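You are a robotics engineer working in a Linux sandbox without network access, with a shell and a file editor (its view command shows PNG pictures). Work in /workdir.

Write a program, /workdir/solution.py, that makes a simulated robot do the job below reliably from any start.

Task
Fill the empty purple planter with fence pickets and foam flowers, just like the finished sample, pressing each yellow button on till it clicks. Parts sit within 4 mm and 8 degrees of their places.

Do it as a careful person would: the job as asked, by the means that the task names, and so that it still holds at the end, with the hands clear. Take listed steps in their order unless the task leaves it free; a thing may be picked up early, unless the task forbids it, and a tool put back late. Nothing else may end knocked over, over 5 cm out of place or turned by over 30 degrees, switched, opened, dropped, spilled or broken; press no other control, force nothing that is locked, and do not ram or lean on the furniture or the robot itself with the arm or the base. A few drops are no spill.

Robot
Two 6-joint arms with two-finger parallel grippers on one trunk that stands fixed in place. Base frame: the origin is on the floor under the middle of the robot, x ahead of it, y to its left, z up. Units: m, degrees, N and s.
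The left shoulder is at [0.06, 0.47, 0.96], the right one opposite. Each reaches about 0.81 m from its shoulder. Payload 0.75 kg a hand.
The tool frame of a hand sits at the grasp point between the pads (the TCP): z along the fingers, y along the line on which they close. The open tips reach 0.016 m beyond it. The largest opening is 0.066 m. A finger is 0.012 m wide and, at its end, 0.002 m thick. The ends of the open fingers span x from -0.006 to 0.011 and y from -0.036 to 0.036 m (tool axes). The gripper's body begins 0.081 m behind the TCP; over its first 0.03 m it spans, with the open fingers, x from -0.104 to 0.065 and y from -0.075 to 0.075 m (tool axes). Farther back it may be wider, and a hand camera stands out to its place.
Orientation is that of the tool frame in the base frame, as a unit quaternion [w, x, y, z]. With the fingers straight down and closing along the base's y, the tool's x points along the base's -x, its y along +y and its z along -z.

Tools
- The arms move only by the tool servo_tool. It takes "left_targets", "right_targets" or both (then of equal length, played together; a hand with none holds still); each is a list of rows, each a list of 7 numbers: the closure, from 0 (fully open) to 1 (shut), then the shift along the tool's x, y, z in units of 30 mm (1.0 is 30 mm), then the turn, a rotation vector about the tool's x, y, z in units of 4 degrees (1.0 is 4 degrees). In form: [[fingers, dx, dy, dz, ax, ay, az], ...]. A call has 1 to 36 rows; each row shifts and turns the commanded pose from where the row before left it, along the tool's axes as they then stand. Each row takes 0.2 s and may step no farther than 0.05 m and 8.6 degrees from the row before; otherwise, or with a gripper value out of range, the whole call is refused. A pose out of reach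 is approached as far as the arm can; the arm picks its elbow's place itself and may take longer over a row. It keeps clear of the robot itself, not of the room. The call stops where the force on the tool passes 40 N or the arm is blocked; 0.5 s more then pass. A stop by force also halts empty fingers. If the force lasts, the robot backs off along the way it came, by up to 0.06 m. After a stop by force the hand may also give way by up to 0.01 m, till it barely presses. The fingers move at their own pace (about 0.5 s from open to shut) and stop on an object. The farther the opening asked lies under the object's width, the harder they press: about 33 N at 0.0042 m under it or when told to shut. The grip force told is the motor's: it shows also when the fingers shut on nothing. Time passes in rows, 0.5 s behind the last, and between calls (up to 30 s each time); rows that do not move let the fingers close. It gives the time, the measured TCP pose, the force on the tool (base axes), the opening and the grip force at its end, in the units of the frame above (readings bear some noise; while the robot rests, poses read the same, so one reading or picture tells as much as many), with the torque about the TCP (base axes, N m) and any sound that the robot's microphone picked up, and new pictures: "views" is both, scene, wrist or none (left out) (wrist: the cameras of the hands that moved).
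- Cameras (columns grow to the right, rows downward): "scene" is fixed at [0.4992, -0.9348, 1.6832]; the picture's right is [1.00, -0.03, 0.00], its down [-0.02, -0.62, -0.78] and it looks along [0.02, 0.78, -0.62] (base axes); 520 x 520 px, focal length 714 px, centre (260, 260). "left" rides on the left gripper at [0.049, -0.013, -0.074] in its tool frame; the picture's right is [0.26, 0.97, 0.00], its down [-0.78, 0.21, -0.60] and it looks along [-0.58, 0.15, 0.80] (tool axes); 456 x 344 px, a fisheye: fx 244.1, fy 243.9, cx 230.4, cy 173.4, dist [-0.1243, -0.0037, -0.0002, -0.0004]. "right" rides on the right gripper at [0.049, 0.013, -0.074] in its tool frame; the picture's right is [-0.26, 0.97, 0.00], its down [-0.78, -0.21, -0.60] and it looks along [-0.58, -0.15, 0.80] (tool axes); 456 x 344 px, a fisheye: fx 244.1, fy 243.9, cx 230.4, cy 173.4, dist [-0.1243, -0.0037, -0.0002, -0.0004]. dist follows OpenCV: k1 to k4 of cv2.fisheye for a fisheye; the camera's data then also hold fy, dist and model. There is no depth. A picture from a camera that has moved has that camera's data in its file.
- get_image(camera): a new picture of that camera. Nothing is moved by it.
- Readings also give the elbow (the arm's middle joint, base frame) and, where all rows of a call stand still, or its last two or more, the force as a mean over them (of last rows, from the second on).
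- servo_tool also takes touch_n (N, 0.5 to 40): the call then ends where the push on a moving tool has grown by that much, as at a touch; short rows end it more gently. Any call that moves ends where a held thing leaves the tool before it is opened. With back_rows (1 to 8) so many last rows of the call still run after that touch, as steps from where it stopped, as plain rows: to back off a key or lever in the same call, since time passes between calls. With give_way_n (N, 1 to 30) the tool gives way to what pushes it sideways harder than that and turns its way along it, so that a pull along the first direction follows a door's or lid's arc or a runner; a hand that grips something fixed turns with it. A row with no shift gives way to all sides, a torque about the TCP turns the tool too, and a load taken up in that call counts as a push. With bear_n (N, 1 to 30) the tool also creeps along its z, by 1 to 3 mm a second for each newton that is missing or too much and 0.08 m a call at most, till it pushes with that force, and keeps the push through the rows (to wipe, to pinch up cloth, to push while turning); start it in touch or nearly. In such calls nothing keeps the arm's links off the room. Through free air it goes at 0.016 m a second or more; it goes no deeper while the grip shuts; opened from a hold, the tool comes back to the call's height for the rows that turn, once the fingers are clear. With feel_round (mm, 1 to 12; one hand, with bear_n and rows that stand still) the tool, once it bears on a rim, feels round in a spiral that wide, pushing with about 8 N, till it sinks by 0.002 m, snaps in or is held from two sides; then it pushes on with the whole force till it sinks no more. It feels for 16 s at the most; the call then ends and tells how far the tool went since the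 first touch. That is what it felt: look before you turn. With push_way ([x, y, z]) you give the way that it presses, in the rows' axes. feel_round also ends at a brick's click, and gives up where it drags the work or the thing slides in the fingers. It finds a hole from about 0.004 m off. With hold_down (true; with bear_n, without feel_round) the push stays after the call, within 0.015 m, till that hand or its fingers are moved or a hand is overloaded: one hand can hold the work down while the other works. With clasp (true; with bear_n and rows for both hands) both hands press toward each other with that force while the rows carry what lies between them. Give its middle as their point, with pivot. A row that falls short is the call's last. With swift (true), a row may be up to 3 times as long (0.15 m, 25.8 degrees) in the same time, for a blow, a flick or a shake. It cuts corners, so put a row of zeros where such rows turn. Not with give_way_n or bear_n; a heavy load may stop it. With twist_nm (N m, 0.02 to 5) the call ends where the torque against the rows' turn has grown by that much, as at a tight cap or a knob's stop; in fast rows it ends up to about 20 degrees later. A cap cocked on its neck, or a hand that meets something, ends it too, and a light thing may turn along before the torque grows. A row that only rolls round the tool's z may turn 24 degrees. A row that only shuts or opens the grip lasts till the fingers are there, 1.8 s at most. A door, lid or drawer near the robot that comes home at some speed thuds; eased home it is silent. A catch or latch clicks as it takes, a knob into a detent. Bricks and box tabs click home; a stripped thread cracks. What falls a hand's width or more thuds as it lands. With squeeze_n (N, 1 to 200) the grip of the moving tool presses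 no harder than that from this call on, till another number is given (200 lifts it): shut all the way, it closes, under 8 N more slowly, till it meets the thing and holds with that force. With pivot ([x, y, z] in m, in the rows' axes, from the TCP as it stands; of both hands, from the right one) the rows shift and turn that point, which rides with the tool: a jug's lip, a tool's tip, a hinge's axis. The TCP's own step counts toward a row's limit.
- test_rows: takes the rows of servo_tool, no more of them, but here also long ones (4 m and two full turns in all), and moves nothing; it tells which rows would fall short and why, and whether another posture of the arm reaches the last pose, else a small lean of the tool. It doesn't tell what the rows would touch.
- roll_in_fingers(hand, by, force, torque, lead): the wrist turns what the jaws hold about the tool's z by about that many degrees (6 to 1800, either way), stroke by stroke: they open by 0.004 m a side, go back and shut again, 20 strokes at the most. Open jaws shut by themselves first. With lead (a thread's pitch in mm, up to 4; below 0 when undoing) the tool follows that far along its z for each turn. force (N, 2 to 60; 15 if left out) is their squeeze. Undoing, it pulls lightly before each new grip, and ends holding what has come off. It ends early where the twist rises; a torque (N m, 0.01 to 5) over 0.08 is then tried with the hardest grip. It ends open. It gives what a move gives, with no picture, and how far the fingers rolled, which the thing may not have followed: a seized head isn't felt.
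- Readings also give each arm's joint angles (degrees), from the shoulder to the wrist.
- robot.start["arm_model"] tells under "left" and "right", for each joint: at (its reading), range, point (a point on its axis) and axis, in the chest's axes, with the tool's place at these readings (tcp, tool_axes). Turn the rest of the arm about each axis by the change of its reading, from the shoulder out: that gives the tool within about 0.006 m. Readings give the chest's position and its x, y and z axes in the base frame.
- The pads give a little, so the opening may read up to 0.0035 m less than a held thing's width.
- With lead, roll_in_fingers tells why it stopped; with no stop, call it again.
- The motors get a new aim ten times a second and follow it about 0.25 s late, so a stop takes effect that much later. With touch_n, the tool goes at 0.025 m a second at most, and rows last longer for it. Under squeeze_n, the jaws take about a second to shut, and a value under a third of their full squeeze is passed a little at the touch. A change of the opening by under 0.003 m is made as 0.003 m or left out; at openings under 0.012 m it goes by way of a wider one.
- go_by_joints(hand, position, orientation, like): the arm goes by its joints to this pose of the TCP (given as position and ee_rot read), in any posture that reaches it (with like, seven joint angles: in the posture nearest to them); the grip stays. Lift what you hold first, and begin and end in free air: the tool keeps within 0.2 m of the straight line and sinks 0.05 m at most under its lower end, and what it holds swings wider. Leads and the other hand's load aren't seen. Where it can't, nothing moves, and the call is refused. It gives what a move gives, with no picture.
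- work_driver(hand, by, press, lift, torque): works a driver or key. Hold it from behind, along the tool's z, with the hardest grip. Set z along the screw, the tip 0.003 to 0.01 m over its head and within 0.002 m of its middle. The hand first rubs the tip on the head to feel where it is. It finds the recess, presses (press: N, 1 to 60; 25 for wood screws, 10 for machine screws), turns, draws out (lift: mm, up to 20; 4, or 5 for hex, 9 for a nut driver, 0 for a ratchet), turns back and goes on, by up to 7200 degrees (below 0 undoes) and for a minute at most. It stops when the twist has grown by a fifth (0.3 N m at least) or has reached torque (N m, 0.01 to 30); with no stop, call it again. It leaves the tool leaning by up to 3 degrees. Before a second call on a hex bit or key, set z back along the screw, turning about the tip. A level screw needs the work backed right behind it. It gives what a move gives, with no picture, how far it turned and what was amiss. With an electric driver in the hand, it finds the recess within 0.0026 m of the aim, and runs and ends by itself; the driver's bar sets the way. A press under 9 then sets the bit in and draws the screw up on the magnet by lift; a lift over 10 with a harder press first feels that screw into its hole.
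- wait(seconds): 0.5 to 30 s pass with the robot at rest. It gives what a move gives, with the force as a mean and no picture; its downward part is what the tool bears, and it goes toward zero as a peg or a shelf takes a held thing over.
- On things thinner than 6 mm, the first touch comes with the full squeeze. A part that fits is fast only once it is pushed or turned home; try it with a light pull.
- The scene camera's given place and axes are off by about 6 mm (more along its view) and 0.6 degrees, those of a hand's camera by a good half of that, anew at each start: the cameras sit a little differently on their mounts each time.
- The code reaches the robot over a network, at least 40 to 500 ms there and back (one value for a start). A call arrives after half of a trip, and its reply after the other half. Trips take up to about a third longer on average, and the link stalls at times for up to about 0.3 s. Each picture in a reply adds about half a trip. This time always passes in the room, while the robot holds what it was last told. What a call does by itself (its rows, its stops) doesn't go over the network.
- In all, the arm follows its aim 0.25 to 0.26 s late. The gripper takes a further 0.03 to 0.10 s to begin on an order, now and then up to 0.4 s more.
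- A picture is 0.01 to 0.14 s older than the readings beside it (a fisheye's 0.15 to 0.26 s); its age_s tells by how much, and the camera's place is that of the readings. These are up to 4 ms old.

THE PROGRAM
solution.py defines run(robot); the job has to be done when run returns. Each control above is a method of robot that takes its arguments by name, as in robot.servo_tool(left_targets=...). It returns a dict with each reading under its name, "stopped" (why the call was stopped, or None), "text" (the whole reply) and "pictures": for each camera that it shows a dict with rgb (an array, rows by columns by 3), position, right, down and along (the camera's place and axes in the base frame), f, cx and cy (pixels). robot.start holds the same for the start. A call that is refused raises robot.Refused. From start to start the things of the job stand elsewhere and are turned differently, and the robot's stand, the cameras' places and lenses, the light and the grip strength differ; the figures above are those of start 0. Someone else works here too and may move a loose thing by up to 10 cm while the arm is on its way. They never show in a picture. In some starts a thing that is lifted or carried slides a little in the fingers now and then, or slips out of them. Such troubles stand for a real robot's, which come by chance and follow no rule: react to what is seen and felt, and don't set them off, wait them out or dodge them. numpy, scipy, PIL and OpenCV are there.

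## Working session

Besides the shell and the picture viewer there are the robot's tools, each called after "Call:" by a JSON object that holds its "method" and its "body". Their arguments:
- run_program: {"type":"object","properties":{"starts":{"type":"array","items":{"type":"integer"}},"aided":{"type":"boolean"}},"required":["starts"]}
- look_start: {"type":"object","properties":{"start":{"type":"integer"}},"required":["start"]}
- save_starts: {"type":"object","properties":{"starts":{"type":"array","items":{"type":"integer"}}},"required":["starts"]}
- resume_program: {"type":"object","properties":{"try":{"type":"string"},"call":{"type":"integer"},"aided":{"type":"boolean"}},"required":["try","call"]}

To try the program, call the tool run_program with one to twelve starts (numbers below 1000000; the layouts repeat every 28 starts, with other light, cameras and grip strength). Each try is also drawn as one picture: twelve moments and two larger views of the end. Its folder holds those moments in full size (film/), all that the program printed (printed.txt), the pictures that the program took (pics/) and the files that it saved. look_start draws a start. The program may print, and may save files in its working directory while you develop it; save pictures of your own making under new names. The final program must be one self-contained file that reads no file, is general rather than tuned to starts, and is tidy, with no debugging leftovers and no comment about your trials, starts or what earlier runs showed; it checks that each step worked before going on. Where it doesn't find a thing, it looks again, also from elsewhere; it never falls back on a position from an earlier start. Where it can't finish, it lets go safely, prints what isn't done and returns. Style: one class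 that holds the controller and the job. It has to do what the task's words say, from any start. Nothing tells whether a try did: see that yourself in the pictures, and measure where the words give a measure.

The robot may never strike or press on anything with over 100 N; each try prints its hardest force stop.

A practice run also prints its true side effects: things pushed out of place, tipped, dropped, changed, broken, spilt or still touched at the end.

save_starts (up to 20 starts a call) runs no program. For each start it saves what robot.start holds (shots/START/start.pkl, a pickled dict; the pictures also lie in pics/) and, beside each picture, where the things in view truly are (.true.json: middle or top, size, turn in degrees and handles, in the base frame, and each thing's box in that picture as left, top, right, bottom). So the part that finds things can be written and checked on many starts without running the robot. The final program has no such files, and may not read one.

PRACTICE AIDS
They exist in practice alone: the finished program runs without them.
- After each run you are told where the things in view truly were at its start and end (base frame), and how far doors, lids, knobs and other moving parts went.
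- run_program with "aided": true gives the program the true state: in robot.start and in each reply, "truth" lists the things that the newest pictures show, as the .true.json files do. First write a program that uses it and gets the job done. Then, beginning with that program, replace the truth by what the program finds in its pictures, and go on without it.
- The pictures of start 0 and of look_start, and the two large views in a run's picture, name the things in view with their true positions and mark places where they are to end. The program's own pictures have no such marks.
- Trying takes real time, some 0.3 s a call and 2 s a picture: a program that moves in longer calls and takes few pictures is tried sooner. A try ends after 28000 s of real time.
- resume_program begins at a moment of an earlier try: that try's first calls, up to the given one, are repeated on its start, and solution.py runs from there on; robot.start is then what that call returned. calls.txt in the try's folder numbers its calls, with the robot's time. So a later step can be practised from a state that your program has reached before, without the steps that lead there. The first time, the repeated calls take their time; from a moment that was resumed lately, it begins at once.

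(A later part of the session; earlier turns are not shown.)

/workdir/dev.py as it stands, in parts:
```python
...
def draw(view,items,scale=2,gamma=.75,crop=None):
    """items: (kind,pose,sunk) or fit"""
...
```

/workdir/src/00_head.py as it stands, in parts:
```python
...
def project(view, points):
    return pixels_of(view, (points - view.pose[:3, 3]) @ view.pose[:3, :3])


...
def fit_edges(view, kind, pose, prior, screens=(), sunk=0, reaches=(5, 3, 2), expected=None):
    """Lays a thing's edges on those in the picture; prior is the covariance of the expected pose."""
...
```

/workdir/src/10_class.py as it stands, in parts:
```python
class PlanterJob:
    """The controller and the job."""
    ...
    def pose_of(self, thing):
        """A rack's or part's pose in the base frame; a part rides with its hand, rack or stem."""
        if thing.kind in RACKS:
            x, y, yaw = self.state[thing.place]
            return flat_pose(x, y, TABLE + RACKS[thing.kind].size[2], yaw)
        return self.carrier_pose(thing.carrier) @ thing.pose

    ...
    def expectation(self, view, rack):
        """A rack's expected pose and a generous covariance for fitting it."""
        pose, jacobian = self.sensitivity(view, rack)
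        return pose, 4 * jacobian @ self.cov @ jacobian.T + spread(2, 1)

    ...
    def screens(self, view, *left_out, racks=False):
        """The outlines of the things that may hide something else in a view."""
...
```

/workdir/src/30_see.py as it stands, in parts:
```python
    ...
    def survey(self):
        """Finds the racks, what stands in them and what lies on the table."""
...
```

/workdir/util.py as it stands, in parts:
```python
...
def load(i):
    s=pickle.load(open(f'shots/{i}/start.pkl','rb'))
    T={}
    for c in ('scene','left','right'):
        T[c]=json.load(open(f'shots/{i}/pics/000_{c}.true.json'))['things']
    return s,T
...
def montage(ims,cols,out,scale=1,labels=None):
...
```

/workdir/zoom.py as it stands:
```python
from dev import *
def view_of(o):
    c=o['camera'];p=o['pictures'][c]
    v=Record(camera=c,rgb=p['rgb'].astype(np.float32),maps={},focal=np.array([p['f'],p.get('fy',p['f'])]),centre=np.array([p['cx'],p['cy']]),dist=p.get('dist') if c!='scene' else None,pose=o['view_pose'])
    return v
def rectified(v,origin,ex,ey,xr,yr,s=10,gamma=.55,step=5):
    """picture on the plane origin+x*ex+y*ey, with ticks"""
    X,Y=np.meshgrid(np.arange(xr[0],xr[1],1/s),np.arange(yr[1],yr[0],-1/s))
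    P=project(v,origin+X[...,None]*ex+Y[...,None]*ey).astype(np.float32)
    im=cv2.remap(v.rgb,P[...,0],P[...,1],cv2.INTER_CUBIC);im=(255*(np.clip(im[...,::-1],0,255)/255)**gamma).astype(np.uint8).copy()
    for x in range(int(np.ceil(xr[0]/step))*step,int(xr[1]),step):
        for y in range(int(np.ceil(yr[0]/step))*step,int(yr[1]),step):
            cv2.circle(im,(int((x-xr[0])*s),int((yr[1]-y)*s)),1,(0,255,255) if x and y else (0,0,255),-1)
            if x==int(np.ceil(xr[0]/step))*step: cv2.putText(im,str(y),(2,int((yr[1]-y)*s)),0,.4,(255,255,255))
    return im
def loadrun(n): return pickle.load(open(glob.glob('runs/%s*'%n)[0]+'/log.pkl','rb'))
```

```bash
cd /workdir; cut -c1-260 runs/014_start1/dbg.txt
```

```text
8 discover planter right 0.99/72 (323,41,792,172)
8 discover holder right 0.61/142 (446,-136,784,-88)
8 discover sample
13   track 4 right planter True 1.0 227 1.45 [ 7.45  0.51  1.25 -0.46 -0.11 -0.08]
13   track 4 right holder True 0.75 67 1.86 [-1.82  0.01  1.34 -0.1  -0.27 -0.1 ]
18   track 6 right planter True 1.0 148 1.03 [-0.59  1.09  0.76  0.07  0.22  0.03]
18   track 6 right holder False 0.64 132  [0. 0. 0. 0. 0. 0.]
18   refind 0.65 0.65 132 [ 0.73  0.06 -0.47]
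29   track 9 left holder None 0.55 58  [0. 0. 0. 0. 0. 0.]
33   track 11 left planter True 1.0 141 0.83 [-0.05 -1.15  0.32  0.16 -0.05  0.02]
33   track 11 left holder None 0.73 37  [0. 0. 0. 0. 0. 0.]
37   track 13 left planter True 0.9 94 0.17 [ 0.2  -1.03 -0.18  0.02 -0.01 -0.06]
37   track 13 left holder None 0.0 0  [0. 0. 0. 0. 0. 0.]
41   track 15 scene holder True 0.74 162 1.75 [-2.72 -2.83  3.21 -0.3   0.06  0.05]
41 discover sample scene 0.71/143 (427,355,796,-89) left 0.63/141 (427,355,800,-89) left 0.56/257 (428,356,797,-89) right 0.61/120 (429,353,798,-89)
41 sticks sample sp-67:-1 sp-22:-18 sp22:-20 sp67:45 tp-67:-8 tp-22:9 tp22:19 tp67:-15 ss-55:-8 ss0:-2 ss55:-10 ms-55:-11 ms0:2 ms55:-8 ts-55:-12 ts0:1 ts55:-19
41 flower -55 medium stem pink blossom 13.71 0.0 -15
41 flower 0 tall stem orange blossom 35.71 0.0 -25
41 flower 55 short stem red blossom 56.18 0.0 -23
41 sticks holder sp-67:-33 sp-22:51 sp22:48 sp67:-23 tp-67:63 tp-22:2 tp22:-3 tp67:45 ss-55:56 ss0:20 ss55:24 ms-55:25 ms0:65 ms55:45 ts-55:17 ts0:40 ts55:91
41 table red blossom 348.0 140.0 0.98
41 table red blossom 348.0 140.0 0.98
41 table red blossom 362.0 148.0 0.25
41 table orange blossom 434.0 166.0 0.9
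41 table orange blossom 434.0 166.0 0.9
41 table orange blossom 546.0 520.0 0.51
41 table pink blossom 348.0 -148.0 0.95
41 table pink blossom 348.0 -148.0 0.95
41 table pink blossom 546.0 454.0 0.26
41 table button 346.0 -48.0 1.0
41 table button 288.0 138.0 0.97
41 table button 630.0 -182.0 0.97
41 table button 346.0 -48.0 1.0
41 table button 288.0 138.0 0.97
41 table button 630.0 -182.0 0.97
41 table button 658.0 408.0 0.13
41 cpu 8.24 31.47
```

```bash
cd /workdir; for s in 8 12 18; do grep -h "discover\|flower\|sticks sample" runs/014_start$s/dbg.txt | cut -c1-200; grep table runs/014_start$s/dbg.txt | awk '{printf "%s ",$NF}'; echo; done
cat > replay.py <<'E'
from zoom import *
class Fake:
    class Refused(Exception): pass
    def __init__(s,run):
        d=glob.glob('runs/%s*'%run)[0];s.L=pickle.load(open(d+'/log.pkl','rb'));s.start=pickle.load(open(d+'/start.pkl','rb'));s.n=0
    def next(s,pic):
        o=s.L[s.n];s.n+=1;assert ('view_pose' in o)==pic,(s.n,pic);return o
    def servo_tool(s,**k): return s.next(False)
    def get_image(s,**k): return s.next(True)
E
python3 - <<'E'
from replay import *
PlanterJob.say=lambda *a:None
j=PlanterJob(Fake('014_start1'));V=[];t=j.tour
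def tour(): r=t();V.extend(r);return r
j.tour=tour;j.survey();ims=[]
for v,name in((V[0],'holder'),(V[2],'holder'),(V[5],'sample'),(V[4],'sample')):
    r=j.racks[name];P,prior=j.expectation(v,r);f=fit_edges(v,r.kind,P,prior,j.screens(v),reaches=(4,3,2));print(f.share,f.count)
    c=project(v,P[:3,3]);x0=np.clip(c[0]-100,0,256);y0=np.clip(c[1]-60,0,344-140)
    ims.append(draw(v,[f]+[(p.kind,j.pose_of(p),p.sunk) for p in j.parts if p.carrier is r],4,crop=(x0,y0,x0+200,y0+140)))
util.montage(ims,2,'v/a.png')
E
```

```text
8 discover planter
12 discover planter
16 discover planter
26 discover planter left 0.97/204 (429,97,789,-91)
26 discover holder
26 discover sample
37 discover holder scene 0.74/127 (456,-139,789,-89) right 0.72/89 (488,-126,793,-88) right 0.65/80 (482,-128,797,-90) right 0.63/83 (491,-132,793,-89)
37 discover sample left 0.78/114 (415,315,793,-72) left 0.69/163 (415,313,797,-73) right 0.79/63 (416,291,797,-74)
37 sticks sample sp-67:-10 sp-22:-19 sp22:-18 sp67:-4 tp-67:-14 tp-22:-15 tp22:2 tp67:-18 ss-55:-13 ss0:-11 ss55:-15 ms-55:-21 ms0:-19 ms55:-20 ts-55:-25 ts0:-26 ts55:-27
37 flower -55 medium stem pink blossom 2.09 -15.0 -10
37 flower 0 tall stem orange blossom -2.28 -5.0 -14
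37 flower 55 short stem red blossom 5.44 0.0 -20
0.85 0.85 0.26 0.68 0.68 0.56 0.73 0.73 0.46 0.62 0.56 0.54 0.62 0.56 0.54 0.23 
6 discover planter
10 discover planter right 0.98/176 (438,113,801,-94)
10 discover holder right 0.67/72 (443,-130,779,-86)
10 discover sample right 0.65/126 (456,387,799,-77)
35 sticks sample sp-67:21 sp-22:-16 sp22:-17 sp67:40 tp-67:-20 tp-22:12 tp22:20 tp67:-13 ss-55:-6 ss0:-1 ss55:-5 ms-55:-4 ms0:4 ms55:-9 ts-55:-14 ts0:7 ts55:-15
35 flower -55 medium stem pink blossom 25.44 5.0 -18
35 flower 0 tall stem orange blossom 40.01 0.0 -26
35 flower 55 short stem red blossom 59.26 0.0 -17
0.95 0.95 0.28 0.98 0.98 0.42 0.94 0.94 0.34 0.99 0.99 0.98 0.99 0.99 0.98 0.01 
7 discover planter
11 discover planter right 0.97/194 (370,136,790,-177)
11 discover holder right 0.66/132 (470,-36,782,-78) right 0.62/84 (226,142,779,89)
11 discover sample
40 discover sample left 0.58/216 (414,498,796,-72) scene 0.60/180 (429,508,796,-72) left 0.57/75 (419,525,771,-74)
40 sticks sample sp-67:-8 sp-22:-16 sp22:-16 sp67:1 tp-67:-7 tp-22:-6 tp22:20 tp67:5 ss-55:-11 ss0:-6 ss55:-8 ms-55:-15 ms0:-8 ms55:-10 ts-55:-22 ts0:-10 ts55:-17
40 flower -55 medium stem pink blossom 10.03 0.0 -18
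40 flower 0 tall stem orange blossom 19.46 0.0 -21
40 flower 55 short stem red blossom 27.92 0.0 -18
0.86 0.86 0.26 0.89 0.89 0.34 0.96 0.96 0.27 0.95 0.93 0.81 0.95 0.93 0.81 0.63 
1.0 11
1.0 35
0.9026548672566371 113
0.696969696969697 66
```

View /workdir/v/a.png

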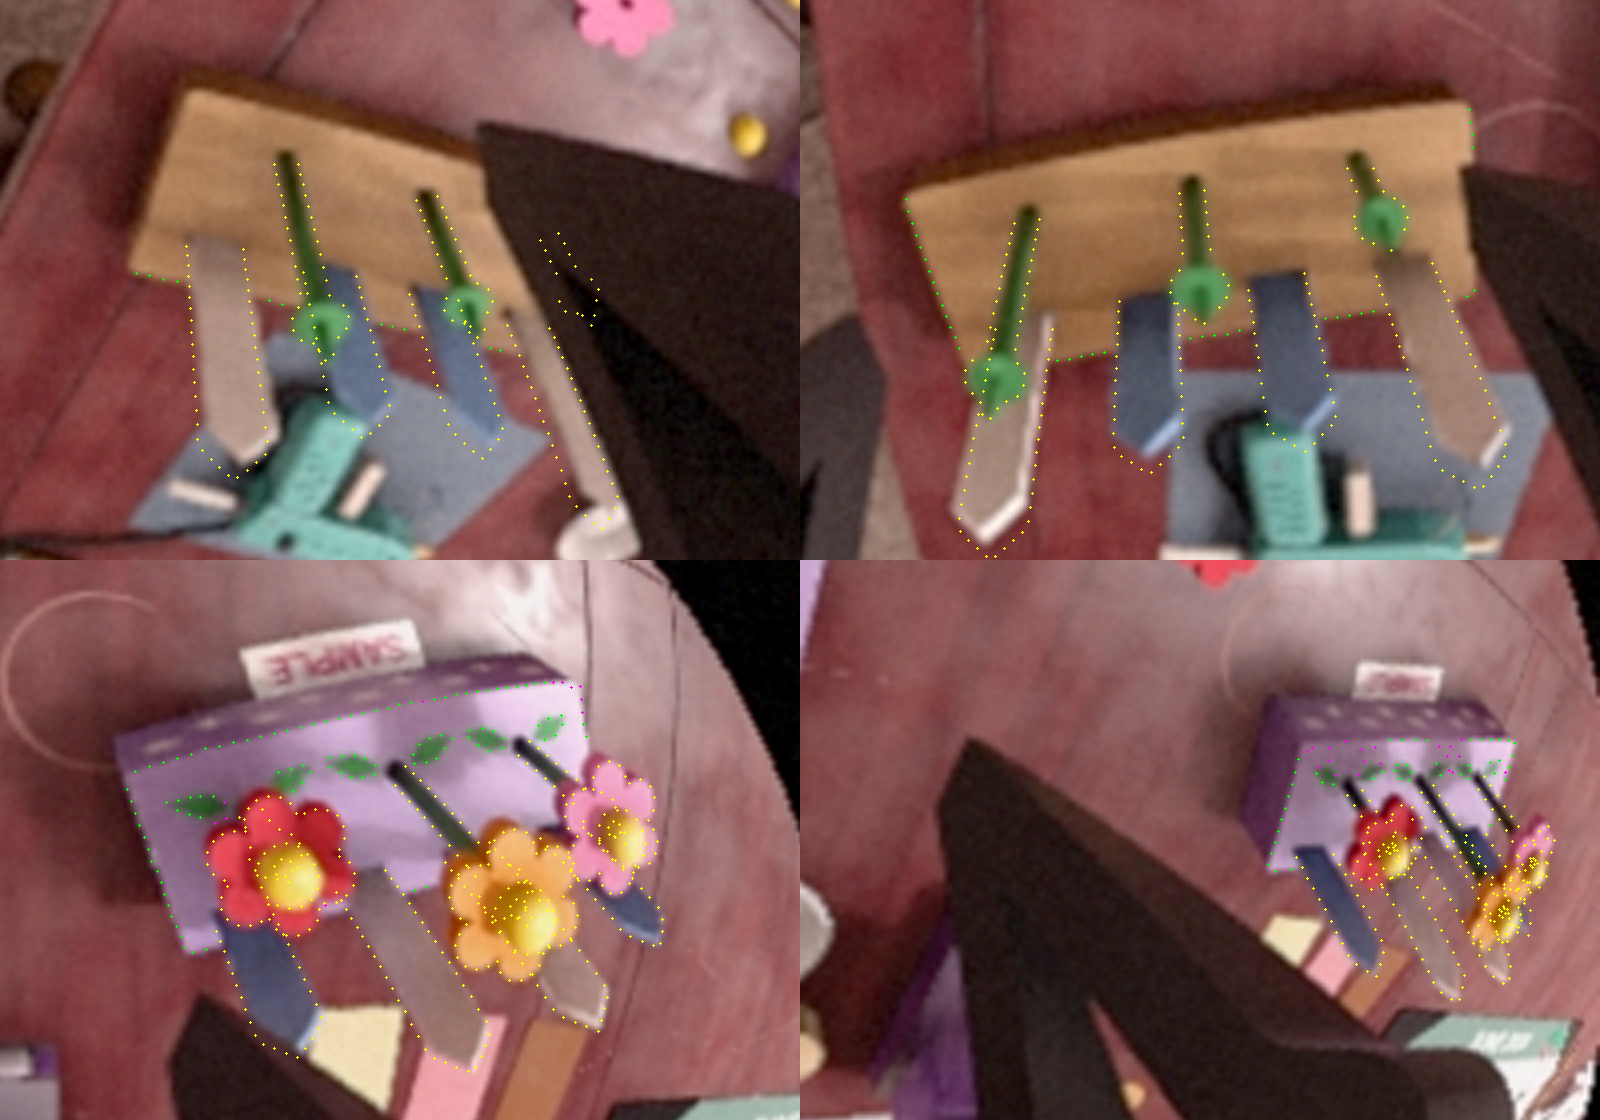

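```bash
cd /workdir && ls . src exp && wc -l src/*.py
```

```text
.:
an1.py
an10.py
an11.py
an12.py
an2.py
an3.py
an4.py
an5.py
an6.py
an7.py
an8.py
an9.py
build.py
dev.py
exp
lib.py
pics
replay.py
runs
shots
show.py
solution.py
src
start0
t1.py
t2.py
t3.py
util.py
v
zoom.py

exp:
base.py
cam.py
e1.py
e2.py
e3.py
e4.py
fit.py
kin.py
x1.py
x2.py
x3.py
x4.py
x5.py
x_common.py

src:
00_head.py
10_class.py
20_motion.py
30_see.py
40_plan.py
  629 src/00_head.py
  254 src/10_class.py
  125 src/20_motion.py
  156 src/30_see.py
  161 src/40_plan.py
 1325 total
```

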